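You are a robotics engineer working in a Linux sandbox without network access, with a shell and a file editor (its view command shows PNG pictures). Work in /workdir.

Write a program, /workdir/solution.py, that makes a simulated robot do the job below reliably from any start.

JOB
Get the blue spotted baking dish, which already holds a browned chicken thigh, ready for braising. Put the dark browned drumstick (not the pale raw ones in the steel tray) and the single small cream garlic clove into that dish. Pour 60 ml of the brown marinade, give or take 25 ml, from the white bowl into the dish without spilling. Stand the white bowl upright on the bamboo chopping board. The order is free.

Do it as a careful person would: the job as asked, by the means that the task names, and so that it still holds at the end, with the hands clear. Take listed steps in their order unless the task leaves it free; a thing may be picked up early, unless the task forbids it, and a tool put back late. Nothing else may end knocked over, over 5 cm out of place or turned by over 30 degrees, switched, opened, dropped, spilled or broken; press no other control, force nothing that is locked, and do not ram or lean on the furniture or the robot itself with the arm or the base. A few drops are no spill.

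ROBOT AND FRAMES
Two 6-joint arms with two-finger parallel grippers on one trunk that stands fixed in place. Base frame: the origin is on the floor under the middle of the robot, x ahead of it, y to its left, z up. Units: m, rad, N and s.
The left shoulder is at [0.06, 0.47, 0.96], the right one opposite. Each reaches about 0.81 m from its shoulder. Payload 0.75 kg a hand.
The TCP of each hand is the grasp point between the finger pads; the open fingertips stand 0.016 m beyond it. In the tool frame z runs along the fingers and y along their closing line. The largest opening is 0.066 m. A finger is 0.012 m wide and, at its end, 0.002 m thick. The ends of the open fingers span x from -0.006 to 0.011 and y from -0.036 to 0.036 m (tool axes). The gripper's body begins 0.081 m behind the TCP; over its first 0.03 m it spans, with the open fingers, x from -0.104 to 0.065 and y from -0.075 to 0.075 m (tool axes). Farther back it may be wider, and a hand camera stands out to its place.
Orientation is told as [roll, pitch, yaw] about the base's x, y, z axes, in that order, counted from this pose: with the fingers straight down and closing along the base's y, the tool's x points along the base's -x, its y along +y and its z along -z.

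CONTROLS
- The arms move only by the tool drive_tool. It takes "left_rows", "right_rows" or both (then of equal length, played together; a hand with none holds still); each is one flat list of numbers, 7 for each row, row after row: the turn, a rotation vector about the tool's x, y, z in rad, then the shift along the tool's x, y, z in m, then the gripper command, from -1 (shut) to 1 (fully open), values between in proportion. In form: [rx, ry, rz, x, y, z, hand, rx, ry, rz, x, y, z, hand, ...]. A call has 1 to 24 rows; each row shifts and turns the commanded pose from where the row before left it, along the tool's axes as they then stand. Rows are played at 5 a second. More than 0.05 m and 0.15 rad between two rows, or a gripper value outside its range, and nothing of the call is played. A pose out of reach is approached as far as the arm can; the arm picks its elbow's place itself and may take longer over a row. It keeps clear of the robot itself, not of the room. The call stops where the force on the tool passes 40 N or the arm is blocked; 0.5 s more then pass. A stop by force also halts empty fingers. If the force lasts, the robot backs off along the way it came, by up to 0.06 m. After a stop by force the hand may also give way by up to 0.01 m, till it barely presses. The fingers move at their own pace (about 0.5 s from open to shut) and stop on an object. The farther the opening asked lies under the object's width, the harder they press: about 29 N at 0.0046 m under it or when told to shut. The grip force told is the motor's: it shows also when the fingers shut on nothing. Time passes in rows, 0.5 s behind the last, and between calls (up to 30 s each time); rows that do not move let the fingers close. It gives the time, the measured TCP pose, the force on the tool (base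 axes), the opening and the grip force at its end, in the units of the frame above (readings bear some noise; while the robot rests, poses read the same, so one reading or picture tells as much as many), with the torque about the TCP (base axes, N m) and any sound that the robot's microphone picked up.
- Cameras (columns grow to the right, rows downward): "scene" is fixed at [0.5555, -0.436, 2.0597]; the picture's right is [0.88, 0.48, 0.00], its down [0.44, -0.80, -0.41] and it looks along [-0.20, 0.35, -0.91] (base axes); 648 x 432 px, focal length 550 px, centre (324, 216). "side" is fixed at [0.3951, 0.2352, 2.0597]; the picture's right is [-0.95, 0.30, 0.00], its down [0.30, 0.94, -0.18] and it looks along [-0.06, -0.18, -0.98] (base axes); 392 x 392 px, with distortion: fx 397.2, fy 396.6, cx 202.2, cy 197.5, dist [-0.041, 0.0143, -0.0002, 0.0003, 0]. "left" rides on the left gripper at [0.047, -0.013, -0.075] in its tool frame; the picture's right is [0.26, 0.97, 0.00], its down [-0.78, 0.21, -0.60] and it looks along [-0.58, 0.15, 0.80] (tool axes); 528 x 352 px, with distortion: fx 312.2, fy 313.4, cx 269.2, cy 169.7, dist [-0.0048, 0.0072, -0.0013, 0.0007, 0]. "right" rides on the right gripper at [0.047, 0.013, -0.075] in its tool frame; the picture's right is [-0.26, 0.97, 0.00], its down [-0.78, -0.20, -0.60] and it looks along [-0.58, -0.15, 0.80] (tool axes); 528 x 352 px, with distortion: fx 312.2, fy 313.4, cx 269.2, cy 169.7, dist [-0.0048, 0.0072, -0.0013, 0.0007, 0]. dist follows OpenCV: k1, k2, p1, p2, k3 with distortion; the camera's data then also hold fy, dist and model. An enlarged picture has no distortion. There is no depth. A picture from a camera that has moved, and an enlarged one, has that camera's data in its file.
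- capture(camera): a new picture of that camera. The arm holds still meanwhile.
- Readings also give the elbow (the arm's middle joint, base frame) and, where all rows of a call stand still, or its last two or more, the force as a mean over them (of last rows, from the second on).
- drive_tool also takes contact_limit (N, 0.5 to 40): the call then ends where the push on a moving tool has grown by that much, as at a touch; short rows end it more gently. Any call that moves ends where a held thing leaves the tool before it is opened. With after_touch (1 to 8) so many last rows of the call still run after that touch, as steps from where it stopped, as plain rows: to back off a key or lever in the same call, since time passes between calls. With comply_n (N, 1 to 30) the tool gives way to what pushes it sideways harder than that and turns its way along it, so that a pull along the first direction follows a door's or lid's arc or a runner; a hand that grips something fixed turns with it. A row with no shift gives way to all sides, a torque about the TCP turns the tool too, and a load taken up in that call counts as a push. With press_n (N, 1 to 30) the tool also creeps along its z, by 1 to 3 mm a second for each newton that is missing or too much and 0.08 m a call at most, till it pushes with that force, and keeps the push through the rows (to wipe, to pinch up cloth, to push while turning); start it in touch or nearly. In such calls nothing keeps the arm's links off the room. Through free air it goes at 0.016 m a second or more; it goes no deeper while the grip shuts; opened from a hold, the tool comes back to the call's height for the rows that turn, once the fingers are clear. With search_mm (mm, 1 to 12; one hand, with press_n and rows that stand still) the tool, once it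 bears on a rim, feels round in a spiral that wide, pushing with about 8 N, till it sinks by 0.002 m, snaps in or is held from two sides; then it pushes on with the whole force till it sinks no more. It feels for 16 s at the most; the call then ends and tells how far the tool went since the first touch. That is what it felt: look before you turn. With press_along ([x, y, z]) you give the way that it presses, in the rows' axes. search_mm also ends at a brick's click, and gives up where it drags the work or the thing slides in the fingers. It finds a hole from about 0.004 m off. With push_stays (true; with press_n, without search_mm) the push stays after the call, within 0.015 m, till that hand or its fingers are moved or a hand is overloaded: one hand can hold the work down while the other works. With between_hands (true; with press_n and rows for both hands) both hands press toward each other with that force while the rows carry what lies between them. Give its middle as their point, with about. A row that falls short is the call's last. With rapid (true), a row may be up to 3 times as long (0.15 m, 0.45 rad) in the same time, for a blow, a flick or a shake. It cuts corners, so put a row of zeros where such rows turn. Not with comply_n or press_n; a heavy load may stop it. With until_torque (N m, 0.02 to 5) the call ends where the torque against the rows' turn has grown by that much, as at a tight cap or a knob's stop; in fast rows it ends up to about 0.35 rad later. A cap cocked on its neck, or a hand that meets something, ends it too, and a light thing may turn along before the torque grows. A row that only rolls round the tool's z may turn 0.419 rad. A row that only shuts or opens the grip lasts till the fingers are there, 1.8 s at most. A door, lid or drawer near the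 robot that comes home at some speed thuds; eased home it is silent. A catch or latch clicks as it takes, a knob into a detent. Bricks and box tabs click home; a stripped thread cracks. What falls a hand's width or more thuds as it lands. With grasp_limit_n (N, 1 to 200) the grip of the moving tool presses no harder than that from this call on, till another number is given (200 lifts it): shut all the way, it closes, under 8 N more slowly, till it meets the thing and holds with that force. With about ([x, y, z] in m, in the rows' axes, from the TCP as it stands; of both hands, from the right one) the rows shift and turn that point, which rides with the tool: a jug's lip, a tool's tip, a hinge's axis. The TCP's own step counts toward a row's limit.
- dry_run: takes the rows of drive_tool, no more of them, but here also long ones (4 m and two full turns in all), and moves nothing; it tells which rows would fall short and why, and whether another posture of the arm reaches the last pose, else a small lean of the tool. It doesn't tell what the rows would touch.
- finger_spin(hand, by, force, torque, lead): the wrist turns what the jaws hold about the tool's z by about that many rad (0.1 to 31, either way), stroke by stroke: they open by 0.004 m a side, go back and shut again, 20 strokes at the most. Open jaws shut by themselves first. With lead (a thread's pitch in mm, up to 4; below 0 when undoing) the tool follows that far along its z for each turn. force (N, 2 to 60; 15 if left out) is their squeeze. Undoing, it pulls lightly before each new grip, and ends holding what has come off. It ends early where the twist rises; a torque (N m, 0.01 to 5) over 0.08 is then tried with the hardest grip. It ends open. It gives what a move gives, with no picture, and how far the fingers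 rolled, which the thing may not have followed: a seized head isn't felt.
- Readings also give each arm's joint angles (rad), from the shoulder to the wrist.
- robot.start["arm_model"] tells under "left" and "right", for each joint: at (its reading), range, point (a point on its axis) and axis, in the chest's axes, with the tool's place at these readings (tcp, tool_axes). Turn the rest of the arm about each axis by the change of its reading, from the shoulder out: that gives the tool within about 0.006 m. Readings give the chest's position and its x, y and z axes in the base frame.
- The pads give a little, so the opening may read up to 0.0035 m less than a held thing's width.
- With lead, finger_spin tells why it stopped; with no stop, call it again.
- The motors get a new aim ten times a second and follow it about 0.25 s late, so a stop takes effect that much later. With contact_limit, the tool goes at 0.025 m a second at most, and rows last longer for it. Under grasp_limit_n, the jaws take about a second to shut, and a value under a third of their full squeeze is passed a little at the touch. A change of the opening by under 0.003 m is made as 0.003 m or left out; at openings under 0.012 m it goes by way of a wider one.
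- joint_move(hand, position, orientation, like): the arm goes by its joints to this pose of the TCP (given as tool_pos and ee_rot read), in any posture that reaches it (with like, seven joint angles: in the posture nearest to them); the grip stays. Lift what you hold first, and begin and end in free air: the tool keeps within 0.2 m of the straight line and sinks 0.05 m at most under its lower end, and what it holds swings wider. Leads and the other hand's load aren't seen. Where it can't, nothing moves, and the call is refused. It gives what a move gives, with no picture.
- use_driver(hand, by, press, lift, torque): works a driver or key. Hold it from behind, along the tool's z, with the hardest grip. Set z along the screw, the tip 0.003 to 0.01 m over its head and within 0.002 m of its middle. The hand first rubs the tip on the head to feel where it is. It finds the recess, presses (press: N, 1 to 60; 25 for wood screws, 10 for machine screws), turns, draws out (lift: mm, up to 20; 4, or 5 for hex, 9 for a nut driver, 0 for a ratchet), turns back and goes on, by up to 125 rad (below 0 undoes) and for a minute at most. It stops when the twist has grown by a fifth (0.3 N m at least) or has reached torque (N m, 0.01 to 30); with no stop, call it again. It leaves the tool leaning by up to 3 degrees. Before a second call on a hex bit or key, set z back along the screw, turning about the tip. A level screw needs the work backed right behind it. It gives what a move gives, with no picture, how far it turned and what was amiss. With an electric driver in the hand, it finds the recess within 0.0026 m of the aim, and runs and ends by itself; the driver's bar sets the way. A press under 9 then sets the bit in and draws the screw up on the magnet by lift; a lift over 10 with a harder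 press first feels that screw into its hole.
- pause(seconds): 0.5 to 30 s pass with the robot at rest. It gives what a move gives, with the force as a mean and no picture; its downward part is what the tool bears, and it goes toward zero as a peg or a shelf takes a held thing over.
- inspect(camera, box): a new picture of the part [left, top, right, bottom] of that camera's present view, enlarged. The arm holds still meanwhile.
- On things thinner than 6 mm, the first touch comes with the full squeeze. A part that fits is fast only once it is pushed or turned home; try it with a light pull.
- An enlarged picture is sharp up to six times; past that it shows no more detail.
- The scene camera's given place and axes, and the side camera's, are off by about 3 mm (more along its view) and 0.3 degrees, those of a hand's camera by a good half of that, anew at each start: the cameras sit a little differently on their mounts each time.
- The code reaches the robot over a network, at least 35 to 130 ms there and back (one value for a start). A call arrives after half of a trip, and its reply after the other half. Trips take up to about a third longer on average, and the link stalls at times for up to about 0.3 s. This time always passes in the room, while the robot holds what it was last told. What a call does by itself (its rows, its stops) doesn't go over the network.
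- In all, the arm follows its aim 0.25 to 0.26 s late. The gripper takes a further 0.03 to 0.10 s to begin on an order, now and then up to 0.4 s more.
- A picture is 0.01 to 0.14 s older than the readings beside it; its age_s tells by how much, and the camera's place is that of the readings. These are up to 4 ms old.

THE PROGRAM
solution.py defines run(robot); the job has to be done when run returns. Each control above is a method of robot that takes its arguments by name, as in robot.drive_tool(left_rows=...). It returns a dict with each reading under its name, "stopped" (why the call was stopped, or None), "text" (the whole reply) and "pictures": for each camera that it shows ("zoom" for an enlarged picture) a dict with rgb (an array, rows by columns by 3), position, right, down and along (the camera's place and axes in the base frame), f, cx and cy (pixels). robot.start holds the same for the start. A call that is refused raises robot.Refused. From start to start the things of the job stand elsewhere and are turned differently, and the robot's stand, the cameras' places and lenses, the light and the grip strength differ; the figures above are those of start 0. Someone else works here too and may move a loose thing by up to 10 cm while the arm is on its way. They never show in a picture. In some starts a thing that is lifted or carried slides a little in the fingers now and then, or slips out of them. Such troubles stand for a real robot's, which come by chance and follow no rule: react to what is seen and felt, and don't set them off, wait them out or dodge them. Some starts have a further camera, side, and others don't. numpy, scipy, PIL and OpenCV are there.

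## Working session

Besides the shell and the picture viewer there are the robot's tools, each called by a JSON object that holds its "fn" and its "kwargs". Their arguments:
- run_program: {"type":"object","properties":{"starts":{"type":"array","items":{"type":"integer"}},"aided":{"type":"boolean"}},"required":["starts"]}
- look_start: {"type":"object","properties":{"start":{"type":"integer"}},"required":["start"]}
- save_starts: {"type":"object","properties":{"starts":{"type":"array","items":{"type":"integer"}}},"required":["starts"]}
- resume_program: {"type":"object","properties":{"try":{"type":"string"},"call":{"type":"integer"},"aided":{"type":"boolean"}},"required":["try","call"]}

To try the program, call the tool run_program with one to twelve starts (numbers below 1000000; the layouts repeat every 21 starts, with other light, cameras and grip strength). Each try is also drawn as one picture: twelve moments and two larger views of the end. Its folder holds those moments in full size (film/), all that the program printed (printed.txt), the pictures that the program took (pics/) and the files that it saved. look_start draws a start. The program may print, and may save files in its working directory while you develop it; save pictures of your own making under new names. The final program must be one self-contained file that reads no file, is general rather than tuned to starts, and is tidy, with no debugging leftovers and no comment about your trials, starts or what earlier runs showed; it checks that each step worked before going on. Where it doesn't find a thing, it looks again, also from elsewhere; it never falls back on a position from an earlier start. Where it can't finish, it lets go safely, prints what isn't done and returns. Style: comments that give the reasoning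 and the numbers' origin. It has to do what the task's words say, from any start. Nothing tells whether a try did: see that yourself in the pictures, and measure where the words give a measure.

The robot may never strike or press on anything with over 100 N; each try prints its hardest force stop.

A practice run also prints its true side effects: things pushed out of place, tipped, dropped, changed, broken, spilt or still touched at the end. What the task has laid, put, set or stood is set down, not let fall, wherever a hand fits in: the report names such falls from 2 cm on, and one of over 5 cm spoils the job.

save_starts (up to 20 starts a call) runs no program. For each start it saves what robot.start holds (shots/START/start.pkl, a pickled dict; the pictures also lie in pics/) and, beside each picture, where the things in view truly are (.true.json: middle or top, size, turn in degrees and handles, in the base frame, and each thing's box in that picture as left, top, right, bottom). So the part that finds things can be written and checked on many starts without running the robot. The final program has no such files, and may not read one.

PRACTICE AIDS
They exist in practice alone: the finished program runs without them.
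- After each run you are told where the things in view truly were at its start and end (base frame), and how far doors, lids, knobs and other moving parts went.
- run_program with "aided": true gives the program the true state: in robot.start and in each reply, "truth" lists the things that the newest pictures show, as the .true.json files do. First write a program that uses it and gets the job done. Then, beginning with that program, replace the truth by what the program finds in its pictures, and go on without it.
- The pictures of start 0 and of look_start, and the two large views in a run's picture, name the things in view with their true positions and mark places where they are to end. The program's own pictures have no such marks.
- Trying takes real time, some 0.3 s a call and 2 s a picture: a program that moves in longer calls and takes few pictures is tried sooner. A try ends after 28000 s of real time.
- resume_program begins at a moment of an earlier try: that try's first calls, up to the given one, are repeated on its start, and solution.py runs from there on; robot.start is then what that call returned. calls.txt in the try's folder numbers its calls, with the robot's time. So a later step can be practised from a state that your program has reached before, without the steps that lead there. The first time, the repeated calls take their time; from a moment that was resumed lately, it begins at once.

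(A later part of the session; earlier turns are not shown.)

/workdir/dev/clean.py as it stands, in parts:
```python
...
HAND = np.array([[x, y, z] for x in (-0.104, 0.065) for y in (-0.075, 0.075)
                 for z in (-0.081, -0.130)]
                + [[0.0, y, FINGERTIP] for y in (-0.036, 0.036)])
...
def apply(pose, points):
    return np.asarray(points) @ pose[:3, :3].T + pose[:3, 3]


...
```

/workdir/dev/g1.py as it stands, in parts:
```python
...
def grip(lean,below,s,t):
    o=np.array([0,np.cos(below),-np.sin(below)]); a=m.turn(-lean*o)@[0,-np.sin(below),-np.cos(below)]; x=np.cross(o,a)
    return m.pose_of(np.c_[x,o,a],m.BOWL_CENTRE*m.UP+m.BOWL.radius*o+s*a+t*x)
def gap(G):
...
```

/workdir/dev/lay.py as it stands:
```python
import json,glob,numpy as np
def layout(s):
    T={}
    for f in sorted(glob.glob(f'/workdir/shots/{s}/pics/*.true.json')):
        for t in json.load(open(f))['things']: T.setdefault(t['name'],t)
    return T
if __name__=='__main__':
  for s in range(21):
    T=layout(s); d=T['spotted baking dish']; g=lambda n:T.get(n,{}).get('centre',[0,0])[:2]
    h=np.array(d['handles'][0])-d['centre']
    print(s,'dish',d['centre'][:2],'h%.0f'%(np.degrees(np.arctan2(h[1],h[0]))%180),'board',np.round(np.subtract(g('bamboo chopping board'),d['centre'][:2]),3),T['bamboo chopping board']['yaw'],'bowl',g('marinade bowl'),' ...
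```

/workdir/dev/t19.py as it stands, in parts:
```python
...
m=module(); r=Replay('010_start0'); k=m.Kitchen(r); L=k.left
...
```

```bash
cd /workdir/dev; cat parts/4_job.py; cat g1.py; cat rep.py; cat pic.py; cat ed.py; ls /workdir/runs | tail -30
```

```text
# ---------------------------------------------------------------- knowing where things are

# A standing vessel in a hand camera's picture. The rim's centre and normal are in the camera's
# frame, so that they follow the fitted offsets; height is where the rim has to be.
Sighting = namedtuple("Sighting", "picture vessel centre normal height")


class Kitchen:
    """The two arms, and what their cameras have found out."""

    def __init__(self, robot):
        self.robot = robot
        self.left, self.right = Arm(robot, "left"), Arm(robot, "right")
        self.fixed_cameras = [name for name in ("side", "scene") if name in robot.start["pictures"]]
        self.sightings = []
        self.board, self.board_pictures = None, []

    def other(self, arm):
        return self.right if arm is self.left else self.left

    def attempt(self, step, *arguments, times=1):
        """Runs a step, up to so many times; True once it has gone through without trouble."""
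        for _ in range(times):
            try:
                step(*arguments)
                return True
            except (Trouble, self.robot.Refused) as trouble:
                print(trouble)
        return False

    # -- places to look from

    def go_to_view(self, arm, target, distance, elevation, sideways=0.0, azimuth=None, avoid=()):
        """Brings a hand camera to look at target, as nearly as asked as the arm can.

        The azimuth, from target to camera, counts from the arm's own shoulder unless
        it is given. The hand keeps clear of the other one, also at the poses in avoid.
        """
        if azimuth is None:
            azimuth = azimuth_of(arm.shoulder - target)
        other = self.other(arm)
        taken = np.vstack([other.body(pose) for pose in [other.pose, *avoid]])
        options = sorted((lower + 0.6 * abs(aside) + 3 * farther, lower, aside, farther)
                         for lower in np.arange(0, elevation - 0.6, 0.1)
                         for aside in (0, -0.3, 0.3, -0.6, 0.6, -1.0, 1.0) for farther in (0, 0.05, 0.12))
        for _, lower, aside, farther in options:
            eye = target + (distance + farther) * heading(azimuth + sideways + aside, elevation - lower)
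            if np.linalg.norm(eye - arm.shoulder) > 0.7 or eye[2] < TRAVEL_Z + 0.03:
                continue
            poses = [arm.view_pose(target, eye, roll) for roll in np.arange(0, 2 * np.pi, 0.3)]
            poses = [pose for pose in poses if arm.ease(pose) > 0 and apply(pose, HAND)[:, 2].min() > TRAVEL_Z
                     and np.linalg.norm(arm.body(pose)[:, None] - taken, axis=-1).min() > 0.11]
            if poses:
                # A straight forearm and an unspun hand leave the most room for what follows.
                try:
                    arm.swing(min(poses, key=lambda pose: np.abs(arm.posture_for(pose)[[3, 5]]).sum()))
                    return True
                except self.robot.Refused:
                    continue
        return False

    def park(self, arm):
        """Hand open and drawn back in front of its own shoulder."""
        arm.swing(pose_of(FINGERS_DOWN, arm.shoulder + [0.24, 0, 0.2]))
        if arm.command < 1:
            arm.grip(FULL_OPENING)

    # -- dish and bowl

    def place(self, vessel, picture=None):
        """The centre of a vessel's rim where it stood at the last sight, or in that picture."""
        seen = next(seen for seen in reversed(self.sightings)
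                    if seen.vessel is vessel and picture in (None, seen.picture))
        return apply(seen.picture.pose, seen.centre)

    def standing(self, vessel, point):
        """The centre of the rim of a vessel that stands at a point."""
        if vessel is BOWL and board_margin(self.board, point).min() > 0:
            return at_height(point, BOARD_Z + BOWL_HEIGHT)
        return at_height(point, vessel.rim_z)

    def look_at_rim(self, arm, vessel, centre, normal=UP):
        """Finds a rim at or near centre: in an enlarged picture, else in the whole view."""
        for target, half in ((centre, 0.06), (None, 0.25)):
            picture = arm.picture(target, vessel.radius + 0.045)
            rim = find_rim(picture, vessel, centre, normal, half)
            if rim:
                return picture, rim
        return picture, None

    def note(self, picture, vessel, rim):
        """Keeps the sight of a standing vessel and refits the offsets."""
        local = np.linalg.inv(picture.pose)
        self.sightings.append(Sighting(picture, vessel, apply(local, rim.centre), local[:3, :3] @ rim.normal,
                                       self.standing(vessel, rim.centre)[2]))
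        self.calibrate()

    def sight(self, arm, vessel, guess=None, quality=0.0):
        """Looks at a standing vessel from where the arm is; the picture if it was there.

        Even with no offsets fitted, a rim comes out within 0.025 m of its height and 0.11 rad of level.
        """
        guess = self.place(vessel) if guess is None else guess
        picture, rim = self.look_at_rim(arm, vessel, self.standing(vessel, guess))
        if (rim and rim.quality > quality and abs(rim.centre[2] - self.standing(vessel, rim.centre)[2]) < 0.035
                and angle_between(rim.normal, UP) < 0.2 and is_the_one(picture, vessel, rim)):
            self.note(picture, vessel, rim)
            return picture
        return None

    def calibrate(self):
        """Fits the joint offsets so that all rims come out level, at their height and in one place.

        The arm's joints are off by about 0.8 degrees and the wrist's by 3; a sight is good
        to 3 mm and 0.7 degrees. The robust loss lets a vessel be moved between two sights.
        """
        usual = np.radians([0.8, 0.8, 0.8, 3, 3, 3] * 2)

        def misfits(x):
            self.left.offsets, self.right.offsets = (x * usual).reshape(2, 6)
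            parts, before = [x], {}
            for picture, vessel, centre, normal, height in self.sightings:
                pose = picture.pose
                centre = apply(pose, centre)
                parts += [[(centre[2] - height) / 0.003], pose[:2, :3] @ normal / 0.012,
                          (centre - before.get(vessel, centre))[:2] / 0.003]
                before[vessel] = centre
            return np.concatenate(parts)

        start = np.r_[self.left.offsets, self.right.offsets] / usual
        start = least_squares(misfits, start, loss="soft_l1", f_scale=1.5, ftol=1e-3).x
        misfits(least_squares(misfits, start, loss="cauchy", f_scale=2.0, ftol=1e-3).x)

    def hints(self, arm, vessel, near):
        """Places worth a look: the known ones, what the fixed cameras show, then all along the counter."""
        if near is not None:
            yield self.standing(vessel, near)
        if any(seen.vessel is vessel for seen in self.sightings):
            yield self.place(vessel)
        ahead = np.array([0.45, 0.0, vessel.rim_z])
        for name in self.fixed_cameras:
            picture = Picture(self.robot.capture(camera=name)["pictures"][name])
            yield from rim_guesses(picture, vessel, ahead, 0.5, count=2)
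        for inward in (0.2, 0.45, -0.05, 0.7):
            yield at_height(ahead, vessel.rim_z) + [0, arm.shoulder[1] * (1 - inward / 0.47), 0]

    def find(self, arm, vessel, distance=0.32, near=None):
        """Searches for a vessel and ends looking down on it; returns that picture."""
        for hint in self.hints(arm, vessel, near):
            # From afar the dish with its meat looks much like the bowl.
            if vessel is BOWL and apart(hint, self.place(DISH)) < DISH.radius:
                continue
            for _ in range(2):
                picture = self.go_to_view(arm, hint, distance, 1.45) and self.sight(arm, vessel, hint, quality=0.65)
                if not picture:
                    break
                if apart(self.place(vessel), hint) < 0.05:
                    return picture
                hint = self.place(vessel)
        raise Trouble(f"the {vessel.name} is nowhere to be seen")

    def locate_board(self):
        """Fits the board to its pictures with the present offsets; gives the corners that none shows."""
        self.board, unseen = fit_board(self.board_pictures, self.place(DISH, self.board_pictures[0]))
        return unseen

    def survey(self):
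        """Finds the dish and the board, from enough sides to fit the offsets; leaves the left hand watching."""
        self.park(self.left)
        self.board_pictures = [self.find(self.right, DISH), self.right.picture()]
        for sideways in (-0.9, 0.9):
            if self.go_to_view(self.right, self.place(DISH), 0.33, 1.0, sideways) and self.sight(self.right, DISH):
                self.board_pictures.append(self.right.picture())
        if self.go_to_view(self.left, self.place(DISH), 0.42, 0.9):
            self.sight(self.left, DISH)
        tried = []
        for _ in range(5):
            corners = [corner for corner in self.locate_board() if all(apart(corner, spot) > 0.05 for spot in tried)]
            if not corners:
                return
            tried.append(min(corners, key=lambda corner: apart(corner, self.right.shoulder)))
            if self.go_to_view(self.right, 0.7 * tried[-1] + 0.3 * self.board[:3, 3], 0.36, 1.4):
                self.board_pictures.append(self.right.picture())

    # -- food

    def support(self, point):
        """The height of what lies under a point."""
        if apart(point, self.place(DISH)) < DISH_INSIDE:
            return DISH_FLOOR_Z
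        return BOARD_Z if board_margin(self.board, point).min() > 0 else COUNTER_Z

    def loose_piece(self, picture, food, near, half):
        """The food outside the dish: on the board, or with a telling colour just beside it."""
        pieces = find_pieces(picture, food, at_height(near, self.support(near) + food.half_height), half)
        pieces = [piece for piece in pieces if apart(piece.grasp, self.place(DISH)) > DISH.radius
                  and board_margin(self.board, piece.grasp).min() > (-0.11 if piece.vivid else 0)]
        return max(pieces, default=None, key=lambda piece: (
            min(board_margin(self.board, piece.grasp).min(), 0), -apart(piece.grasp, near)))

    def food_hints(self, food, last):
        """Places worth a look: the last one, what the fixed cameras show, then all over the board."""
        if last is not None:
            yield last
        for name in self.fixed_cameras:
            picture = Picture(self.robot.capture(camera=name)["pictures"][name])
            piece = self.loose_piece(picture, food, self.board[:3, 3], 0.33)
            if piece:
                yield piece.grasp
        spots = [apply(self.board, np.r_[BOARD_HALF * [x, y], 0]) for x in (-0.8, 0, 0.8) for y in (-0.6, 0.6)]
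        yield from sorted(spots, key=lambda spot: apart(spot, self.right.shoulder))

    def find_food(self, food, last):
        """Searches for a food with the right hand's camera, and measures it from above."""
        for hint in self.food_hints(food, last):
            for _ in range(3):
                if not self.go_to_view(self.right, hint, 0.26, 1.5):
                    break
                piece = self.loose_piece(self.right.picture(), food, hint, 0.19)
                if not piece:
                    break
                if apart(piece.grasp, hint) < 0.04 and self.support(hint) == self.support(piece.grasp):
                    return piece
                hint = piece.grasp
        raise Trouble(f"the {food.name} is nowhere to be seen")


# ---------------------------------------------------------------- food into the dish

def best_spots(view, room, piece, shoulder):
    """For each turn of the piece: a merit, the turn, and the place in the dish with most room.

    The fingers need room too; one thickens to about 0.014 m where it passes the wall or the meat.
    """
    outline = piece.outline - piece.grasp
    across = np.cross(UP, piece.axis)
    half_width = np.abs(outline[np.abs(outline @ piece.axis) < 0.01] @ across).max()
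    fingers = [side * across * (half_width + 0.014) + along * piece.axis
               for side in (-1, 1) for along in (-0.01, 0.01)]
    footprint = np.vstack([outline, fingers, [np.zeros(3)]])
    spots = view.points[::2, ::2][room[::2, ::2] > 0]
    if not len(spots):
        raise Trouble("there is no room in the dish")
    options = []
    for yaw in np.arange(-2.0, 2.01, 0.1):
        clearance = view.lookup(room, spots[:, None] + footprint @ about_z(yaw).T).min(1)
        # Room beyond 0.012 m is worth little, and a turn of 1 rad costs as much as 0.004 m.
        # Farther than 0.58 m from the shoulder the hand has to lean.
        merit = (np.minimum(clearance, 0.012) + 0.1 * clearance - 0.004 * abs(yaw)
                 - 0.2 * np.maximum(apart(spots, shoulder) - 0.58, 0))
        options.append((merit.max(), yaw, spots[merit.argmax()]))
    return options


def takes_of(arm, food, piece, support):
    """The reachable poses that grip the piece across its length, each with a cost for its lean.

    Leaning along the piece does little harm; leaning aside lifts one pad off its middle.
    """
    for flip, along, aside in product((0, np.pi), np.arange(-0.84, 0.85, 0.07),
                                      (0, -0.12, 0.12, -0.25, 0.25, -0.4, 0.4, -0.55, 0.55)):
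        rotation = about_z(azimuth_of(piece.axis) + flip) @ about_y(-along) @ turn([aside, 0, 0]) @ FINGERS_DOWN
        # The fingertips must not go under the support by more than the soft joints give.
        tips = (np.array([[0, y, FINGERTIP] for y in (-0.025, 0.025)]) @ rotation.T)[:, 2].min()
        pose = pose_of(rotation, at_height(piece.grasp, support + max(food.half_height - 0.003, -tips - 0.001)))
        if arm.ease(pose) > 0.05 and apply(pose, HAND[:-2])[:, 2].min() > DISH.rim_z:
            yield 0.01 * abs(along) + 0.03 * abs(aside), pose


def plan_transfer(arm, food, piece, support, spots):
    """The poses that take the piece and set it down; the hand may lean further on the way, to reach."""
    takes = list(takes_of(arm, food, piece, support))
    options = [(cost - merit + 0.04 * extra, take, yaw, spot, extra)
               for (cost, take), (merit, yaw, spot), extra in product(takes, spots, (0, 0.15, 0.3))]
    for _, take, yaw, spot, extra in sorted(options, key=lambda option: option[0]):
        further = turn(extra * unit(np.cross(spot - arm.shoulder, UP)))
        put = pose_of(further @ about_z(yaw) @ take[:3, :3],
                      at_height(spot, DISH_FLOOR_Z + take[2, 3] - support + 0.002))
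        # A joint that would have to turn by more than 2.3 rad goes the long way round.
        if (arm.ease(put) > 0.05 and apply(put, HAND[:-2])[:, 2].min() > MEAT_TOP_Z
                and np.abs(arm.posture_for(put) - arm.posture_for(take)).max() < 2.3):
            return take, put
    raise Trouble(f"the {food.name} is out of reach")


class Transfer:
    """One food's way into the dish in the right hand, watched by the left hand's camera."""

    def __init__(self, kitchen, food):
        self.kitchen, self.food, self.arm = kitchen, food, kitchen.right
        self.piece = self.take = None
        self.first_room = None
        self.done = False

    @property
    def held(self):
        return self.arm.command == -1 and self.food.widths[0] < self.arm.width < self.food.widths[1]

    def run(self):
        """Whatever goes wrong, frees the hand, looks anew and tries again. True once the food is seen in the dish."""
        for _ in range(7):
            self.kitchen.attempt(self.try_once)
            if self.done or not self.kitchen.attempt(self.put_back, times=3):
                break
        return self.done

    def try_once(self):
        kitchen, arm = self.kitchen, self.arm
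        picture = kitchen.find(arm, DISH)
        dish = kitchen.place(DISH)
        view, room = room_in_dish(picture, dish)
        if self.first_room is None:
            self.first_room = room
        # Garlic shows in the dish by its colour, the drumstick beside the thigh by the room it takes.
        if self.food is GARLIC:
            pieces = find_pieces(picture, GARLIC, at_height(dish, DISH_FLOOR_Z + GARLIC.half_height), 0.12)
            self.done = self.take is not None and any(apart(piece.grasp, dish) < DISH_INSIDE for piece in pieces)
        else:
            self.done = ((self.first_room > 0).sum() - (room > 0).sum()) * view.cell ** 2 > self.food.area / 2
        if self.done:
            return
        self.piece = kitchen.find_food(self.food, self.piece and self.piece.grasp)
        self.take, put = plan_transfer(arm, self.food, self.piece, kitchen.support(self.piece.grasp),
                                       best_spots(view, room, self.piece, arm.shoulder))
        print(self.food.name, self.piece.grasp, self.piece.axis, "take", arm.posture_for(self.take).round(2), "put", put[:3, 3] - dish, arm.posture_for(put).round(2))
        self.grip()
        self.lift()
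        kitchen.left.picture(arm.pose[:3, 3], 0.13)
        for _ in range(3):
            self.carry(put, self.high)
            if not kitchen.sight(kitchen.left, DISH):
                break
            moved = at_height(kitchen.place(DISH) - dish, 0)
            print("dish moved", moved, "width", arm.width)
            if np.linalg.norm(moved) < 0.008:
                break
            put, dish = shifted(put, moved), dish + moved
        self.set_down(put)

    def grip(self):
        """Checks from close by that the piece still lies there, and grips it."""
        arm, food, piece = self.arm, self.food, self.piece
        # Back along the camera's line of sight, the piece shows between the fingers.
        close = self.take @ pose_of(np.eye(3), [0.035, 0, -0.085])
        lowest = apply(close, HAND)[:, 2].min()
        arm.swing(arm.drawn_in(shifted(close, UP * max(0, TRAVEL_Z - lowest))))
        arm.glide(arm.drawn_in(shifted(close, UP * max(0, MEAT_TOP_Z + 0.012 - lowest))))
        again = self.kitchen.loose_piece(arm.picture(), food, piece.grasp, 0.1)
        print("close", again and again.grasp - piece.grasp)
        # This look is slanted along the piece and cuts off its near end. So it shows the piece
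        # up to its half height farther away, and is trusted only across.
        expected = piece.grasp - 0.5 * food.half_height * unit(at_height(self.take[:3, 0], 0))
        if not again or apart(again.grasp, expected) > 0.01 + 0.6 * food.half_height:
            self.piece = again or piece
            raise Trouble(f"the {food.name} is no longer where it was")
        across = unit(at_height(self.take[:3, 1], 0))
        self.take = shifted(self.take, across * ((again.grasp - piece.grasp) @ across))
        if food is GARLIC:
            arm.grip(0.04)
        arm.reach(self.take @ pose_of(np.eye(3), [0, 0, -food.half_height - 0.025]), within=0.003, speed=0.06)
        arm.reach(self.take, within=0.003, speed=0.03, free=False)
        print("at", arm.pose[:3, 3] - self.take[:3, 3])
        arm.grip(0)
        print("width", arm.width)

    @property
    def high(self):
        """From here the piece clears the rim and the meat even if it has swung down in the fingers."""
        return MEAT_TOP_Z + max(apart(self.piece.outline, self.piece.grasp).max(), 0.035) + 0.005

    def carry(self, pose, height, speed=0.1):
        """Takes the piece to that height over a pose."""
        if not self.held:
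            raise Trouble(f"the {self.food.name} is not in the fingers")
        self.arm.glide(self.arm.drawn_in(pose_of(pose[:3, :3], at_height(pose[:3, 3], height))), speed)

    def lift(self):
        start = self.arm.pose
        self.carry(start, start[2, 3] + 0.04, speed=0.04)
        self.carry(start, self.high, speed=0.08)

    def set_down(self, pose):
        self.carry(pose, pose[2, 3] + 0.04, speed=0.06)
        self.arm.glide(pose, speed=0.03, free=False)
        print("put", pose[:3, 3], self.arm.pose[:3, 3] - pose[:3, 3], self.arm.width)
        self.release()

    def release(self):
        """Opens by 6 mm a side, which clears the piece but not its neighbours, and draws back."""
        self.arm.grip(self.arm.width + 0.012)
        self.arm.glide(self.arm.drawn_in(self.arm.pose @ pose_of(np.eye(3), [0, 0, -0.055])), speed=0.05)

    def put_back(self):
        """Lays a piece that is still held where it came from, and leaves the hand open and high."""
        arm = self.arm
        if self.held:
            if apart(arm.pose[:3, 3], self.take[:3, 3]) > 0.02:
                self.carry(arm.pose, self.high)
                self.carry(self.take, self.high)
            self.set_down(self.take)
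        elif arm.command == -1:
            self.release()
        arm.rise()
        if arm.command < 1:
            arm.grip(FULL_OPENING)
from replay import *
from scipy.optimize import minimize
m=module(); r=Replay('010_start0'); k=m.Kitchen(r); L=k.left
zs=np.linspace(.016,-.046,125); face=np.array([[s*(.006+(.016-z)*.40),0,z] for z in zs for s in(-1,1)])
def grip(lean,below,s,t):
    o=np.array([0,np.cos(below),-np.sin(below)]); a=m.turn(-lean*o)@[0,-np.sin(below),-np.cos(below)]; x=np.cross(o,a)
    return m.pose_of(np.c_[x,o,a],m.BOWL_CENTRE*m.UP+m.BOWL.radius*o+s*a+t*x)
def gap(G):
    o=G[:3,1]; c=m.BOWL_CENTRE*m.UP; P=m.apply(G,face)-c; lat=P-np.outer(P@o,o); rho=np.linalg.norm(lat,axis=1)
    h=np.sqrt(np.maximum(m.BOWL_INSIDE**2-rho**2,0)); w=(lat+np.outer(h,o)+c)[:,2]
    if not (w<-.002).any(): return 1,0,0,0
    inner=h[w<-.0005].min()
    H=np.sqrt(np.maximum(m.BOWL_OUTSIDE**2-rho**2,0)); W=(lat+np.outer(H,o)+c)[:,2]
    tl=m.apply(np.linalg.inv(G),c+o*m.BOWL.radius); inside=abs(tl[0])<.006+(.016-tl[2])*.4 and tl[2]<.016
    outer=m.BOWL_OUTSIDE if inside else H[W<0].max(); oc=(c+o*outer) if inside else (lat+np.outer(H,o)+c)[np.argmax(np.where(W<0,H,0))]
    return outer-inner,(outer+inner)/2,-oc[2],-w.min()
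if __name__=='__main__':
  for lean in (30,35,40,45,55):
    for D in (.022,.027,.032):
        best=None
        for b in np.radians(np.arange(8,26,1.)):
          for t in np.arange(-.02,.005,.002):
            ss=np.arange(-.015,.02,.001); d=[gap(grip(np.radians(lean),b,s,t))[3] for s in ss[::17]]; s=np.interp(D,d,ss[::17])
            g=gap(grip(np.radians(lean),b,s,t))
            if abs(g[3]-D)<.001 and (best is None or g[0]<best[0][0]): best=(g,np.degrees(b),s,t)
        g,b,s,t=best; G=grip(np.radians(lean),np.radians(b),s,t); W=G[:3,3]-.2*G[:3,2]
        print(lean,D,'gap %.4f mid %.4f lever %.4f'%g[:3],'below %.0f s %.4f t %.4f'%(b,s,t),'wrist h %.3f z %.3f'%(np.hypot(*W[:2]),W[2]),'body z %.3f'%m.apply(G,m.HAND[:-2])[:,2].min())
  print(gap(grip(np.radians(55),np.radians(13),.005,0)))
import sys,glob,re,subprocess
# short report of a batch: unusual lines, volumes, and a montage of each try's last pictures
pics=[]
for d in sorted(glob.glob(f'/workdir/runs/{sys.argv[1]}_start*'),key=lambda d:int(d.split('start')[-1])):
    L=open(d+'/log.txt').read().split('\n'); print('==',d.split('/')[-1])
    out=[]
    for l in L:
        if not l or re.match(r'   #|tilt|board|garlic clove \[|drumstick \[|stand \[|pour plan|poured 0.0',l): continue
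        v=[float(x) for x in re.findall(r'-?\d+\.\d*(?:e-?\d+)?',l)]
        if l.startswith('at ') and max(map(abs,v))<.005: continue
        if l.startswith('close [') and max(map(abs,v))<.009: continue
        if l.startswith('dish moved') and max(map(abs,v[:3]))<.004: continue
        if l.startswith('put ') and max(map(abs,v[3:6]))<.006: l='put w%.4f'%v[-1]
        if l.startswith('poured'): l='poured %.0f of %.0f'%tuple(v)
        if l.startswith('calls'): l=l.split(' cpu')[0]+' cpu %.0f'%v[-1]
        out.append(l.strip()[:200])
    B=[l for l in L if re.match(r'   #\d+ bowl',l)]
    if B:
        import numpy as np
        T=np.array([[float(x) for x in re.findall(r'\[([^\]]*)\]',l)[3].split()] for l in B]); q=[float(l.split(']')[2].split()[0]) for l in B]
        out.append('droop %.0f..%.0f, %.0f..%.0f qmin %.2f'%(T[:,0].min(),T[:,0].max(),T[:,1].min(),T[:,1].max(),min(q)))
    t=[l.split()[2] for l in L if l.startswith('tilt')]
    if t: out.append('last in-pour %.0f'%float(t[-1]))
    print('   '+' | '.join(out))
    z=sorted(glob.glob(d+'/pics/*zoom.png')); pics.append(z[-2:])
n=len(pics); fs=[p for pp in pics for p in pp]
subprocess.run(['python3','/workdir/dev/mont.py','/workdir/dev/v.png','6' if n>2 else '4','0.48']+fs)
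import sys,pickle,numpy as np,cv2
from PIL import Image
# pic.py cols height run:call[,call..] ...
cols,H=int(sys.argv[1]),int(sys.argv[2]); ims=[]
for a in sys.argv[3:]:
    run,calls=a.split(':'); st,rec=pickle.load(open(f'/workdir/runs/{run}/rec.pkl','rb'))
    for c in calls.split(','):
        if c=='close':
            c=[i+1 for i,(n,k,r) in enumerate(rec) if n=='capture' and k['camera']=='right' and rec[i-1][0]=='drive_tool'][0]
        c=int(c)
        while rec[c-1][0] not in('capture','inspect'): c+=1
        n,k,r=rec[c-1]; im=np.array(r['pictures']['zoom' if n=='inspect' else k['camera']]['rgb'],np.uint8)
        im=cv2.resize(im,(H*3//2,H),interpolation=cv2.INTER_AREA); cv2.putText(im,f'{run[4:]} #{c}',(3,14),0,.45,(255,255,0),1); ims.append(im)
while len(ims)%cols: ims.append(ims[0]*0)
Image.fromarray(np.vstack([np.hstack(ims[i:i+cols]) for i in range(0,len(ims),cols)])).save('v.png')
def sub(fn,a,b):
    fn='/workdir/dev/parts/'+fn; s=open(fn).read(); assert s.count(a)==1,(fn,a,s.count(a)); open(fn,'w').write(s.replace(a,b))
def between(fn,a,b,new):
    fn='/workdir/dev/parts/'+fn; s=open(fn).read(); i=s.index(a); j=s.index(b,i) if b else len(s); open(fn,'w').write(s[:i]+new+s[j:])
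009_start8
010_start0
010_start4
011_start0
011_start10
011_start8
012_start0
012_start8
013_start4
013_start8
014_start18
014_start8
015_start10
015_start8
016_start0
016_start4
017_start100
017_start101
017_start102
017_start103
017_start104
017_start106
018_start107
018_start108
018_start109
018_start110
018_start111
018_start112
018_start113
018_start114
```

{"fn": "resume_program", "kwargs": {"try": "018_start109", "call": 87}}

```text
start 109: the program ran to its end; ended at 131 s after 29 calls; force stops 0; side effects: marinade bowl is still touched; picture: runs/019_start109/film.png
truly, at the start (base frame, m): browned chicken drumstick middle [0.58, -0.291, 0.94], turned -90.0 degrees; spotted baking dish middle [0.45, -0.1, 0.939], turned -105.0 degrees; garlic clove middle [0.42, -0.3, 0.924], turned -90.0 degrees; marinade bowl middle [0.492, 0.265, 0.934], turned 73.0 degrees; chopping board top [0.51, -0.13, 0.918], turned -90.0 degrees; browned chicken thigh middle [0.434, -0.061, 0.946], turned -90.0 degrees; bamboo chopping board middle [0.515, -0.132, 0.914], turned -92.0 degrees; oven temperature dial middle [0.293, 0.452, 0.806], turned to 0.0 degrees (shut 0.0, open 260.0); hob four zone key middle [0.629, 0.49, 0.906], slid to -0.0 (shut 0.0, open 0.002); hob three zone key middle [0.629, 0.53, 0.906], slid to -0.0 (shut 0.0, open 0.002); hob two zone key middle [0.629, 0.57, 0.906], slid to -0.0 (shut 0.0, open 0.002); rice cup middle [0.4, -0.56, 0.926], turned -90.0 degrees; hob one zone key middle [0.629, 0.61, 0.906], slid to -0.0 (shut 0.0, open 0.002)
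truly, at the end (base frame, m): browned chicken drumstick middle [0.494, -0.099, 0.947], turned -88.0 degrees; spotted baking dish middle [0.45, -0.1, 0.939], turned -105.0 degrees; garlic clove middle [0.395, -0.146, 0.931], turned -89.0 degrees; marinade bowl middle [0.5, 0.269, 1.004], turned 81.0 degrees; chopping board top [0.51, -0.13, 0.918], turned -90.0 degrees; marinated chicken thigh middle [0.659, 0.219, 0.919]; hob four zone key middle [0.629, 0.49, 0.906], slid to -0.0 (shut 0.0, open 0.002); hob three zone key middle [0.629, 0.53, 0.906], slid to -0.0 (shut 0.0, open 0.002); marinated chicken drumstick middle [0.751, 0.206, 0.92]; hob two zone key middle [0.629, 0.57, 0.906], slid to -0.0 (shut 0.0, open 0.002); steel tray middle [0.785, 0.212, 0.917], turned -90.0 degrees; browned chicken thigh middle [0.434, -0.061, 0.946], turned -90.0 degrees; top drawer middle [0.555, 0.127, 0.78], slid to 0.0 (shut 0.0, open 0.475); hob one zone key middle [0.629, 0.61, 0.906], slid to -0.0 (shut 0.0, open 0.002); marinated chicken thigh middle [0.841, 0.208, 0.919]; oven temperature dial middle [0.293, 0.452, 0.806], turned to 0.0 degrees (shut 0.0, open 260.0)
truly, parts that move: oven temperature dial turns from 0 (shut) to 260 (open) degrees: 0 at the start, 0 to 0 on the way, 0 at the end; hob four zone key slides from 0 (shut) to 2 (open) mm: -0 at the start, -0 to -0 on the way, -0 at the end; hob three zone key slides from 0 (shut) to 2 (open) mm: -0 at the start, -0 to -0 on the way, -0 at the end; hob two zone key slides from 0 (shut) to 2 (open) mm: -0 at the start, -0 to -0 on the way, -0 at the end; hob one zone key slides from 0 (shut) to 2 (open) mm: -0 at the start, -0 to -0 on the way, -0 at the end; top drawer slides from 0 (shut) to 475 (open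) mm: 0 at the start, 0 to 0 on the way, 0 at the end; crockery cupboard door turns from 0 (shut) to 94 (open) degrees: 0 at the start, 0 to 0 on the way, 0 at the end; hob plus key slides from 0 (shut) to 2 (open) mm: -0 at the start, -0 to -0 on the way, -0 at the end
CRASH
```

```bash
cd /workdir/runs; cat 019_start109/log.txt | tail -50; echo; grep -n "bowl" 018_start109/log.txt | head -30
```

```text
      t 113.9 depth 33.0 19.8
   #92 bowl [0.4936 0.2557 0.9983] [ 0.3 -1.5] 0.9 in hand [ -2.  -3. -11.] [ -4.2 -10.4] w 0.0112 V 146
      t 115.2 depth 33.2 19.7
   #94 bowl [0.4932 0.255  1.0052] [ 0.1 -1.1] 0.85 in hand [ -1.  -3. -11.] [ -4.1 -10.4] w 0.0112 V 147
      t 116.4 depth 32.7 19.6
   #96 bowl [0.4977 0.2473 0.9802] [ -9.  -22.7] 0.79 in hand [  8.  -1. -50.] [ -1.4 -32.6] w 0.0226 V 118
      t 117.9 depth 21.8 19.0
   #98 bowl [0.4971 0.2476 0.9802] [ -8.9 -23.5] 0.83 in hand [  9.  -0. -50.] [ -1.  -33.1] w 0.0203 V 125
      t 119.2 depth 21.8 21.4
   #100 bowl [0.4969 0.2473 0.9834] [ -8.4 -23.6] 0.81 in hand [  9.  -1. -50.] [ -0.9 -33.1] w 0.0203 V 130
      t 120.5 depth 21.8 21.7
   #102 bowl [0.4973 0.2469 0.989 ] [ -8.7 -23.1] 0.78 in hand [  9.  -0. -50.] [ -1.4 -32.9] w 0.0203 V 130
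      t 121.7 depth 21.5 21.0
   #104 bowl [0.4976 0.2483 0.9952] [ -8.6 -23.5] 0.8 in hand [  9.  -0. -50.] [ -1.4 -32.9] w 0.0203 V 130
      t 123.0 depth 21.7 20.3
   #106 bowl [0.4975 0.2475 1.0031] [ -8.7 -23.2] 0.77 in hand [  9.  -0. -50.] [ -1.2 -32.6] w 0.0203 V 129
      t 124.3 depth 21.6 21.2
   #108 bowl [0.497  0.2478 1.0094] [ -8.6 -22.7] 0.81 in hand [  9.  -0. -50.] [ -1.5 -32.4] w 0.0203 V 128
      t 125.5 depth 20.9 20.8
   #110 bowl [0.4975 0.2484 1.0151] [ -8.5 -22.8] 0.82 in hand [  9.   0. -50.] [ -1.3 -32.4] w 0.0203 V 131
      t 126.8 depth 21.0 21.5
   #112 bowl [0.4975 0.249  1.0209] [ -8.4 -22.8] 0.84 in hand [  9.  -0. -50.] [ -1.1 -32.4] w 0.0203 V 127
      t 128.1 depth 20.9 20.8
   #114 bowl [0.498  0.248  1.0271] [ -8.4 -22.4] 0.9 in hand [  8.   0. -50.] [ -1.4 -32.1] w 0.0203 V 128
      t 129.3 depth 20.5 21.1
   #116 bowl [0.4971 0.2477 1.033 ] [ -8.2 -22.6] 0.92 in hand [  9.   0. -50.] [ -1.1 -32.2] w 0.0203 V 131
      t 130.7 depth 20.8 21.1
Traceback (most recent call last):
  File "solution.py", line 1572, in run
    try: _run(spy)
         ~~~~^^^^^
  File "solution.py", line 1515, in run
    if not bowl.run():
           ~~~~~~~~^^
  File "solution.py", line 1495, in run
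    self.kitchen.attempt(self.try_once)
    ~~~~~~~~~~~~~~~~~~~~^^^^^^^^^^^^^^^
  File "solution.py", line 776, in attempt
    step(*arguments)
    ~~~~^^^^^^^^^^^^
  File "solution.py", line 1487, in try_once
    self.take()
    ~~~~~~~~~^^
  File "solution.py", line 1291, in take
    self.bring_to(self.drawn_in(self.level(self.HIGH)), within=0.01, speed=0.05)
    ~~~~~~~~~~~~~^^^^^^^^^^^^^^^^^^^^^^^^^^^^^^^^^^^^^^^^^^^^^^^^^^^^^^^^^^^^^^^
  File "solution.py", line 1536, in _b
    raise SystemExit
SystemExit
calls 116 time 130.7 cpu 4.663112823

25:   #69 sight left bowl q1.00 raw [0.4996 0.2521 0.969 ] [-2.  -3.2] fit [0.4968 0.2532 0.9689] [-1.7 -2.7] off [ 0.5  0.1 -0.  -3.8 -1.4  2.5]
26:   #71 sight left bowl q0.87 raw [0.4977 0.257  0.971 ] [-0.7 -0.7] fit [0.4964 0.2574 0.9697] [-0.2 -0.6] off [ 0.8  0.3 -0.1 -4.2 -1.2  2.8]
27:   #73 sight left bowl q0.82 raw [0.4947 0.2516 0.968 ] [-1.5  0.2] fit [0.4926 0.254  0.9678] [-1.1  0.1] off [ 1.   0.3 -0.1 -4.3 -0.6  2.8]
28:   #77 sight right bowl q0.98 raw [0.4944 0.2565 0.9679] [-0.1  0.9] fit [0.4932 0.257  0.9679] [-0.   0.9] off [ 0.5  0.2  0.5 -2.3 -0.7 -1.6]
29:   #79 sight right bowl q0.90 raw [0.4933 0.2569 0.968 ] [-0.1  1. ] fit [0.4934 0.2572 0.9682] [-0.1  1. ] off [ 0.5  0.3  0.5 -2.2 -0.6 -1.6]
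30:   #82 bowl [0.4933 0.2523 0.9692] [ 1.6 -1. ] 0.86 in hand [ 2. -1.  2.] [ 1.8 -0.1] w 0.0117 V 147
31:   #84 bowl [0.4875 0.2513 0.9744] [-8.5 -5.3] 0.91 in hand [-1. -4. -8.] [-4.4 -8.6] w 0.0109 V 144
32:   #86 bowl [0.4918 0.2546 0.9856] [-1. -2.] 0.87 in hand [ -2.  -4. -11.] [ -4.5 -10. ] w 0.0112 V 146
33:   #88 bowl [0.4926 0.2541 0.9896] [-0.2 -0.8] 0.89 in hand [ -2.  -4. -11.] [ -4.3 -10.3] w 0.0112 V 146
34:   bowl not seen
35:   bowl not seen
36:the bowl is out of sight
37:   bowl not seen
38:   #98 bowl [0.5172 0.2444 0.9753] [11.5 26.1] 0.8 in hand [21. -5. -7.] [-3.9 18.8] w 0.0039 V 69
39:   bowl not seen
40:   #107 sight left bowl q0.80 raw [0.5042 0.228  0.9709] [ 2.9 -0.9] fit [0.5068 0.2268 0.9702] [ 2.7 -0.8] off [ 1.   0.4 -0.2 -4.3 -0.8  2.9]
42:   #112 sight right bowl q0.93 raw [0.5067 0.225  0.9674] [0.4 0.5] fit [0.5063 0.2259 0.9678] [0.4 0.5] off [ 0.2  0.3  0.4 -2.2 -0.7 -1.7]
43:   #114 sight right bowl q0.94 raw [0.5063 0.2258 0.968 ] [0.4 0.5] fit [0.5065 0.2261 0.9681] [0.4 0.5] off [ 0.2  0.4  0.4 -2.2 -0.7 -1.7]
44:   #117 bowl [0.5148 0.2174 0.968 ] [0.8 0.5] 0.79 in hand [10. -4. -1.] [0.6 0.6] w 0.0109 V 71
45:   #119 bowl [0.5097 0.2186 0.9788] [-3.1 -4.6] 0.82 in hand [ 7. -5. -7.] [-0.7 -4.6] w 0.0114 V 63
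46:   #121 bowl [0.5148 0.2182 0.9888] [-0.7 -1.1] 0.81 in hand [ 7. -5. -8.] [-0.9 -5.4] w 0.0114 V 78
47:   #123 bowl [0.5157 0.2206 1.063 ] [ 0.3 -1.5] 0.88 in hand [ 7. -4. -9.] [-0.5 -6.3] w 0.0114 V 79
50:   #127 bowl [ 0.4411 -0.0711  1.0707] [ 2.2 -1.6] 0.79 in hand [ 8. -2. -5.] [ 1.  -7.7] w 0.0117 V 77
52:   #130 bowl [ 0.4417 -0.0712  1.0716] [ 1.9 -1.5] 0.85 in hand [ 8. -1. -6.] [ 0.9 -7.6] w 0.0117 V 78
53:   #131 bowl [ 0.4418 -0.0711  1.0714] [ 1.8 -1.4] 0.88 in hand [ 8. -1. -6.] [ 0.7 -7.5] w 0.0117 V 78
55:   #133 bowl [ 0.4459 -0.0726  1.0651] [-24.2 -13.3] 0.85 in hand [ 12.   2. -10.] [-0.5 -8.9] w 0.0117 V 67
56:   #135 bowl [ 0.4413 -0.0755  1.0638] [-24.4 -12.8] 0.84 in hand [ 12.   2. -10.] [-0.4 -8.9] w 0.0117 V 66
57:   #137 bowl [ 0.4386 -0.0748  1.0644] [-23.1 -12. ] 0.86 in hand [ 12.   2. -10.] [-0.3 -8.7] w 0.0117 V 66
58:   #140 bowl [ 0.4401 -0.0727  1.0694] [-31.1 -15.7] 0.88 in hand [ 12.   2. -11.] [-1.6 -9.4] w 0.0117 V 67
59:   #142 bowl [ 0.4403 -0.0736  1.0718] [-31.1 -15.5] 0.88 in hand [ 13.   2. -11.] [-1.5 -9.4] w 0.0117 V 67
```

```bash
cd /workdir/dev; cat replay.py t19.py; cat > g3.py <<'E'
from g1 import *
for lean in (20,30,38):
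    for D in (.032,.038,.043,.048):
        best=None
        for b in np.radians(np.arange(14,40,1.)):
          for t in np.arange(-.02,.005,.002):
            ss=np.arange(-.015,.04,.001); d=[gap(grip(np.radians(lean),b,s,t))[3] for s in ss[::9]]; s=np.interp(D,d,ss[::9])
            g=gap(grip(np.radians(lean),b,s,t))
            if abs(g[3]-D)<.001 and (best is None or g[0]<best[0][0]): best=(g,np.degrees(b),s,t)
        if best is None: print(lean,D,'none'); continue
        g,b,s,t=best; G=grip(np.radians(lean),np.radians(b),s,t); W=G[:3,3]-.2*G[:3,2]
        print(lean,D,'gap %.4f mid %.4f lever %.4f'%g[:3],'below %.0f s %.4f t %.4f'%(b,s,t),'wrist h %.3f z %.3f'%(np.hypot(*W[:2]),W[2]),'body z %.3f'%m.apply(G,m.HAND[:-2])[:,2].min(), 'tip',m.apply(G,[0,0,.016]).round(4))
print(gap(grip(np.radians(38),np.radians(20),.003,-.009)))
E
python3 g3.py; grep -v "#" ../runs/018_start109/log.txt | head -30;  grep -v "sight" ../runs/017_start100/log.txt | head -50
```

```text
import sys,pickle,json,glob,os
import numpy as np
np.set_printoptions(precision=4,suppress=True,linewidth=200)
class Refused(Exception): pass
class End(BaseException): pass
class Replay:
    Refused=Refused
    def __init__(s,run):
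        s.start,s.rec=pickle.load(open(f'/workdir/runs/{run}/rec.pkl','rb')); s.i=0; s.log=[]
    def __getattr__(s,name):
        def call(**k):
            if s.i>=len(s.rec) or s.rec[s.i][0]!=name: raise End(f'diverged at {s.i}')
            r=s.rec[s.i][2]; s.i+=1; s.log.append(s.rec[s.i-1])
            if isinstance(r,str): raise Refused(r)
            return r
        return call
def module(path='/workdir/dev/clean.py'):
    import types; m=types.ModuleType('m'); exec(compile(open(path).read(),path,'exec'),m.__dict__); return m
def pictures(m,run):
    """kitchen + all hand pictures of a run, by call number"""
    r=Replay(run); k=m.Kitchen(r); P={}
    for i,(n,kw,rep) in enumerate(r.rec):
        if n in('capture','inspect') and not isinstance(rep,str):
            cam=kw['camera']; d=rep['pictures']['zoom' if n=='inspect' else cam]
            P[i+1]=m.Picture(d,getattr(k,cam,None) if cam in('left','right') else None)
    return k,P
from replay import *
from lay import layout
import time
m=module(); r=Replay('010_start0'); k=m.Kitchen(r); L=k.left
for d,bw in(((.45,-.1),(.492,.265)),((.45,-.05),(.5,.363)),((.4,0),(.354,.308)),((.45,0),(.414,.412))):
    dish=np.r_[d,.959]; k.place=lambda v,p=None:dish; k.board=m.pose_of(m.about_z(np.radians(-92)),np.r_[np.add(d,(.065,-.032)),.918])
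    b=m.Bowl(k); c=np.r_[bw,.968]; y=b.easiest_yaw(c,(0,.1)); print('take yaw',y,L.posture_for(b.tool_for(m.pose_of(m.about_z(y),c))))
    for droop in(0,.15):
        b.in_hand=np.linalg.inv(b.GRIP)@m.pose_of(m.turn([droop,0,0]),[0,0,0])
        t=time.time(); T,way=b.plan_pour(dish,1.1); print(' way',way,[L.posture_for(b.tool_for(T(x))).round(2) for x in(0,1.1)],time.time()-t)
        t=time.time(); s=b.plan_stand(); print('  ',[(b.drawn_in(m.shifted(s,h*m.UP))[:3,3]-dish).round(3) for h in(.084,.05,.015)],time.time()-t)
20 0.032 gap 0.0087 mid 0.0702 lever 0.0145 below 14 s 0.0052 t -0.0060 wrist h 0.130 z 0.166 body z 0.017 tip [ 0.0129  0.0662 -0.0314]
20 0.038 gap 0.0105 mid 0.0692 lever 0.0170 below 16 s 0.0101 t -0.0060 wrist h 0.134 z 0.157 body z 0.007 tip [ 0.0145  0.0637 -0.0381]
20 0.043 gap 0.0123 mid 0.0683 lever 0.0232 below 21 s 0.0122 t -0.0100 wrist h 0.143 z 0.145 body z -0.007 tip [ 0.019   0.0596 -0.0441]
20 0.048 gap 0.0145 mid 0.0673 lever 0.0268 below 24 s 0.0159 t -0.0100 wrist h 0.148 z 0.135 body z -0.018 tip [ 0.0203  0.0556 -0.0504]
30 0.032 gap 0.0105 mid 0.0692 lever 0.0145 below 14 s 0.0085 t -0.0080 wrist h 0.143 z 0.151 body z 0.001 tip [ 0.0192  0.0664 -0.0308]
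30 0.038 gap 0.0129 mid 0.0680 lever 0.0208 below 19 s 0.0128 t -0.0120 wrist h 0.149 z 0.139 body z -0.014 tip [ 0.0248  0.0626 -0.0381]
30 0.043 gap 0.0142 mid 0.0674 lever 0.0256 below 23 s 0.0151 t -0.0120 wrist h 0.155 z 0.128 body z -0.026 tip [ 0.026   0.0587 -0.0442]
30 0.048 gap 0.0143 mid 0.0673 lever 0.0303 below 27 s 0.0166 t -0.0100 wrist h 0.162 z 0.116 body z -0.038 tip [ 0.025   0.0542 -0.0502]
38 0.032 gap 0.0134 mid 0.0678 lever 0.0158 below 15 s 0.0138 t -0.0120 wrist h 0.152 z 0.134 body z -0.015 tip [ 0.0278  0.0661 -0.0309]
38 0.038 gap 0.0145 mid 0.0672 lever 0.0256 below 23 s 0.0134 t -0.0140 wrist h 0.165 z 0.118 body z -0.034 tip [ 0.0291  0.0612 -0.0383]
38 0.043 gap 0.0144 mid 0.0673 lever 0.0268 below 24 s 0.0168 t -0.0100 wrist h 0.165 z 0.111 body z -0.041 tip [ 0.0281  0.0584 -0.044 ]
38 0.048 gap 0.0145 mid 0.0672 lever 0.0349 below 31 s 0.0158 t -0.0100 wrist h 0.175 z 0.096 body z -0.058 tip [ 0.0275  0.0526 -0.0502]
(np.float64(0.016807712820516463), np.float64(0.06609614358974177), np.float64(0.02198050067776232), np.float64(0.03196012749895016))
board [ 0.0653 -0.0324 -0.0412] 1.53 [ 0.4562 -0.1086  0.9592]
drumstick [ 0.6095 -0.2891  0.94  ] [0.6957 0.7183 0.    ] take [ 0.26  0.81  0.91  0.2   1.12 -0.6 ] put [ 0.044 -0.024 -0.013] [ 0.63  0.68  1.11  0.07  1.01 -0.19]
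close [0.007  0.0057 0.    ]
at [ 0.0004 -0.0009  0.0004]
width 0.0458
dish moved [0.0004 0.0001 0.    ] width 0.0447
   STOPPED 33 stopped in row 8 (right hand): the held thing left the tool; the commanded pose is now the measured one [1.0, -1.4, 0.9] [4.5, 3.1, 1.8]
the right arm was stopped: stopped in row 8 (right hand): the held thing left the tool; the commanded pose is now the measured one
garlic clove [ 0.4219 -0.3059  0.9245] [0.0101 0.9999 0.    ] take [ 0.43  0.4   1.55 -0.    1.2  -1.14] put [-0.052  -0.044  -0.0169] [ 0.75  0.61  1.2  -0.    1.34 -0.81]
close [ 0.001   0.0007 -0.    ]
at [-0.0005  0.0005 -0.0014]
width 0.0117
dish moved [0.0004 0.     0.    ] width 0.0117
put [ 0.4014 -0.1526  0.942 ] [-0.0005 -0.0001 -0.0004] 0.0117
   bowl not seen
   bowl not seen
the bowl is out of sight
   bowl not seen
   bowl not seen
   REFUSED joint_move it found no way there; nothing moved
pour plan (np.float64(0.9000000000000001), -2.6, 0.035) -0.01749626022727435
poured 0.0 of 77.76947771233185
tilt 38.1 -0.2801559342949247
tilt 39.5 1.4986717533763567
tilt 41.0 -0.09901547253942056
tilt 42.4 0.6831316997492962
tilt 43.8 1.9860635608775823
tilt 45.3 2.612801883285428
tilt 46.7 5.436082890860952
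tilt 48.1 10.898702993540041
board [ 0.066  -0.028  -0.0408] 1.55 [ 0.4449 -0.0505  0.9588]
drumstick [ 0.6073 -0.2344  0.94  ] [0.7178 0.6963 0.    ] take [ 0.35  0.82  0.91  0.19  1.03 -0.49] put [ 0.04   -0.028  -0.0151] [ 0.75  0.73  1.04  0.01  0.95 -0.02]
close [0.0053 0.005  0.    ]
at [0.0001 0.001  0.0003]
width 0.0451
dish moved [ 0.0083 -0.0067  0.    ] width 0.0451
dish moved [-0.0004  0.0008  0.    ] width 0.0451
put [ 0.4903 -0.0787  0.946 ] [ 0.0007 -0.0001  0.0007] 0.0451
garlic clove [ 0.4173 -0.253   0.9245] [0.0212 0.9998 0.    ] take [ 0.55  0.46  1.46 -0.    1.23 -1.  ] put [-0.056  -0.04   -0.0177] [ 0.85  0.74  0.97 -0.    1.43 -0.7 ]
close [ 0.0007 -0.0004 -0.    ]
at [ 0.001  -0.0004  0.0017]
width 0.0113
dish moved [0.0002 0.0008 0.    ] width 0.0111
put [ 0.3923 -0.0908  0.942 ] [ 0.0005  0.0004 -0.0009] 0.0111
   #87 bowl [0.4502 0.3023 0.9712] [3.3 1.4] 0.77 in hand [5. 2. 3.] [2.6 2. ] w 0.0111 V 106
   #89 bowl [0.447  0.3008 0.9744] [-6.1 -4.8] 0.91 in hand [ 3. -1. -6.] [-1.9 -4.3] w 0.0105 V 118
   #91 bowl [0.4478 0.304  0.9884] [-0.3 -1.2] 0.86 in hand [ 4. -1. -6.] [-2.  -4.8] w 0.0105 V 116
   #93 bowl [0.4548 0.2952 1.0282] [-10.4 -18. ] 0.87 in hand [ 16.  -3. -42.] [ -4.5 -24.8] w 0.0186 V 95
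   #95 bowl [0.4501 0.3055 1.0687] [-1.6 -2.5] 0.88 in hand [ 17.  -2. -42.] [ -4.6 -26.8] w 0.0186 V 116
pour plan (np.float64(1.2000000000000002), -2.6, 0) 0.13499999999999998
   #99 bowl [ 0.4479 -0.0427  1.0587] [ 2.5 -0.4] 0.88 in hand [ 13.   0. -47.] [ -3.3 -27.5] w 0.0186 V 115
   #101 bowl [ 0.4534 -0.0428  1.0672] [ 1.1 -0.1] 0.9 in hand [ 12.  -0. -47.] [ -3.2 -27.7] w 0.0186 V 114
   #104 bowl [ 0.4539 -0.0434  1.0698] [0.8 0.2] 0.9 in hand [ 12.  -0. -48.] [ -3.1 -27.7] w 0.0186 V 114
   #105 bowl [ 0.4539 -0.0434  1.0699] [0.7 0.3] 0.9 in hand [ 12.  -0. -47.] [ -3.2 -27.6] w 0.0186 V 113
poured 0.0 of 113.61033118630523
   #107 bowl [ 0.4509 -0.0439  1.0651] [-15.3 -15.8] 0.92 in hand [ 10.  -1. -49.] [ -3.9 -27.1] w 0.0186 V 102
   #110 bowl [ 0.4303 -0.0459  1.0879] [-13.1   1.7] 0.84 in hand [ -1.  -4. -21.] [ 9.3 -6.1] w 0.0119 V 105
   #112 bowl [ 0.4557 -0.0435  1.0668] [-18.9 -15.6] 0.89 in hand [  1.  -6. -23.] [13.5  1. ] w 0.003 V 102
tilt 33.2 2.8428785744918628
   #114 bowl [ 0.4521 -0.0434  1.069 ] [-22.3 -22.6] 0.84 in hand [  1.  -7. -23.] [13.5  1.6] w 0.003 V 103
tilt 34.7 1.760692186556767
   #116 bowl [ 0.4532 -0.0434  1.069 ] [-23. -24.] 0.86 in hand [  1.  -6. -22.] [13.5  2. ] w 0.003 V 103
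tilt 36.1 1.7001699617365915
   #118 bowl [ 0.4532 -0.0434  1.0691] [-23.1 -25. ] 0.85 in hand [  1.  -7. -22.] [14.2  2.2] w 0.003 V 99
tilt 37.5 6.046578870288371
   #120 bowl [ 0.4529 -0.0439  1.0708] [-24.9 -25.4] 0.82 in hand [  1.  -7. -22.] [13.9  2.5] w 0.003 V 93
tilt 39.0 12.601882714360173
   #122 bowl [ 0.4528 -0.0439  1.0702] [-25.  -25.6] 0.84 in hand [  1.  -7. -22.] [13.8  2.3] w 0.003 V 86
tilt 39.0 19.268921672299783
   #124 bowl [ 0.4526 -0.0439  1.0698] [-25.  -25.6] 0.86 in hand [  1.  -7. -22.] [13.8  2.4] w 0.003 V 82
tilt 39.0 23.053262260447696
   #126 bowl [ 0.4533 -0.0435  1.0708] [-25.  -26.9] 0.82 in hand [  0.  -7. -22.] [14.6  2. ] w 0.003 V 79
tilt 40.4 26.19544387361927
   #128 bowl [ 0.4539 -0.0427  1.0686] [-26.2 -28.1] 0.86 in hand [  1.  -7. -23.] [14.7  1.6] w 0.003 V 69
tilt 41.8 36.008286082662096
   #130 bowl [ 0.4535 -0.0428  1.0677] [-26.9 -28. ] 0.84 in hand [  0.  -7. -22.] [14.   1.9] w 0.003 V 61
tilt 41.8 43.9344248079915
   #132 bowl [ 0.4533 -0.0427  1.0674] [-26.5 -28. ] 0.83 in hand [  1.  -7. -22.] [14.5  1.8] w 0.003 V 57
tilt 41.8 48.10290119161325
   #134 bowl [ 0.4535 -0.0422  1.0698] [-27.7 -28.4] 0.86 in hand [  1.  -7. -22.] [13.8  2.1] w 0.003 V 53
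```

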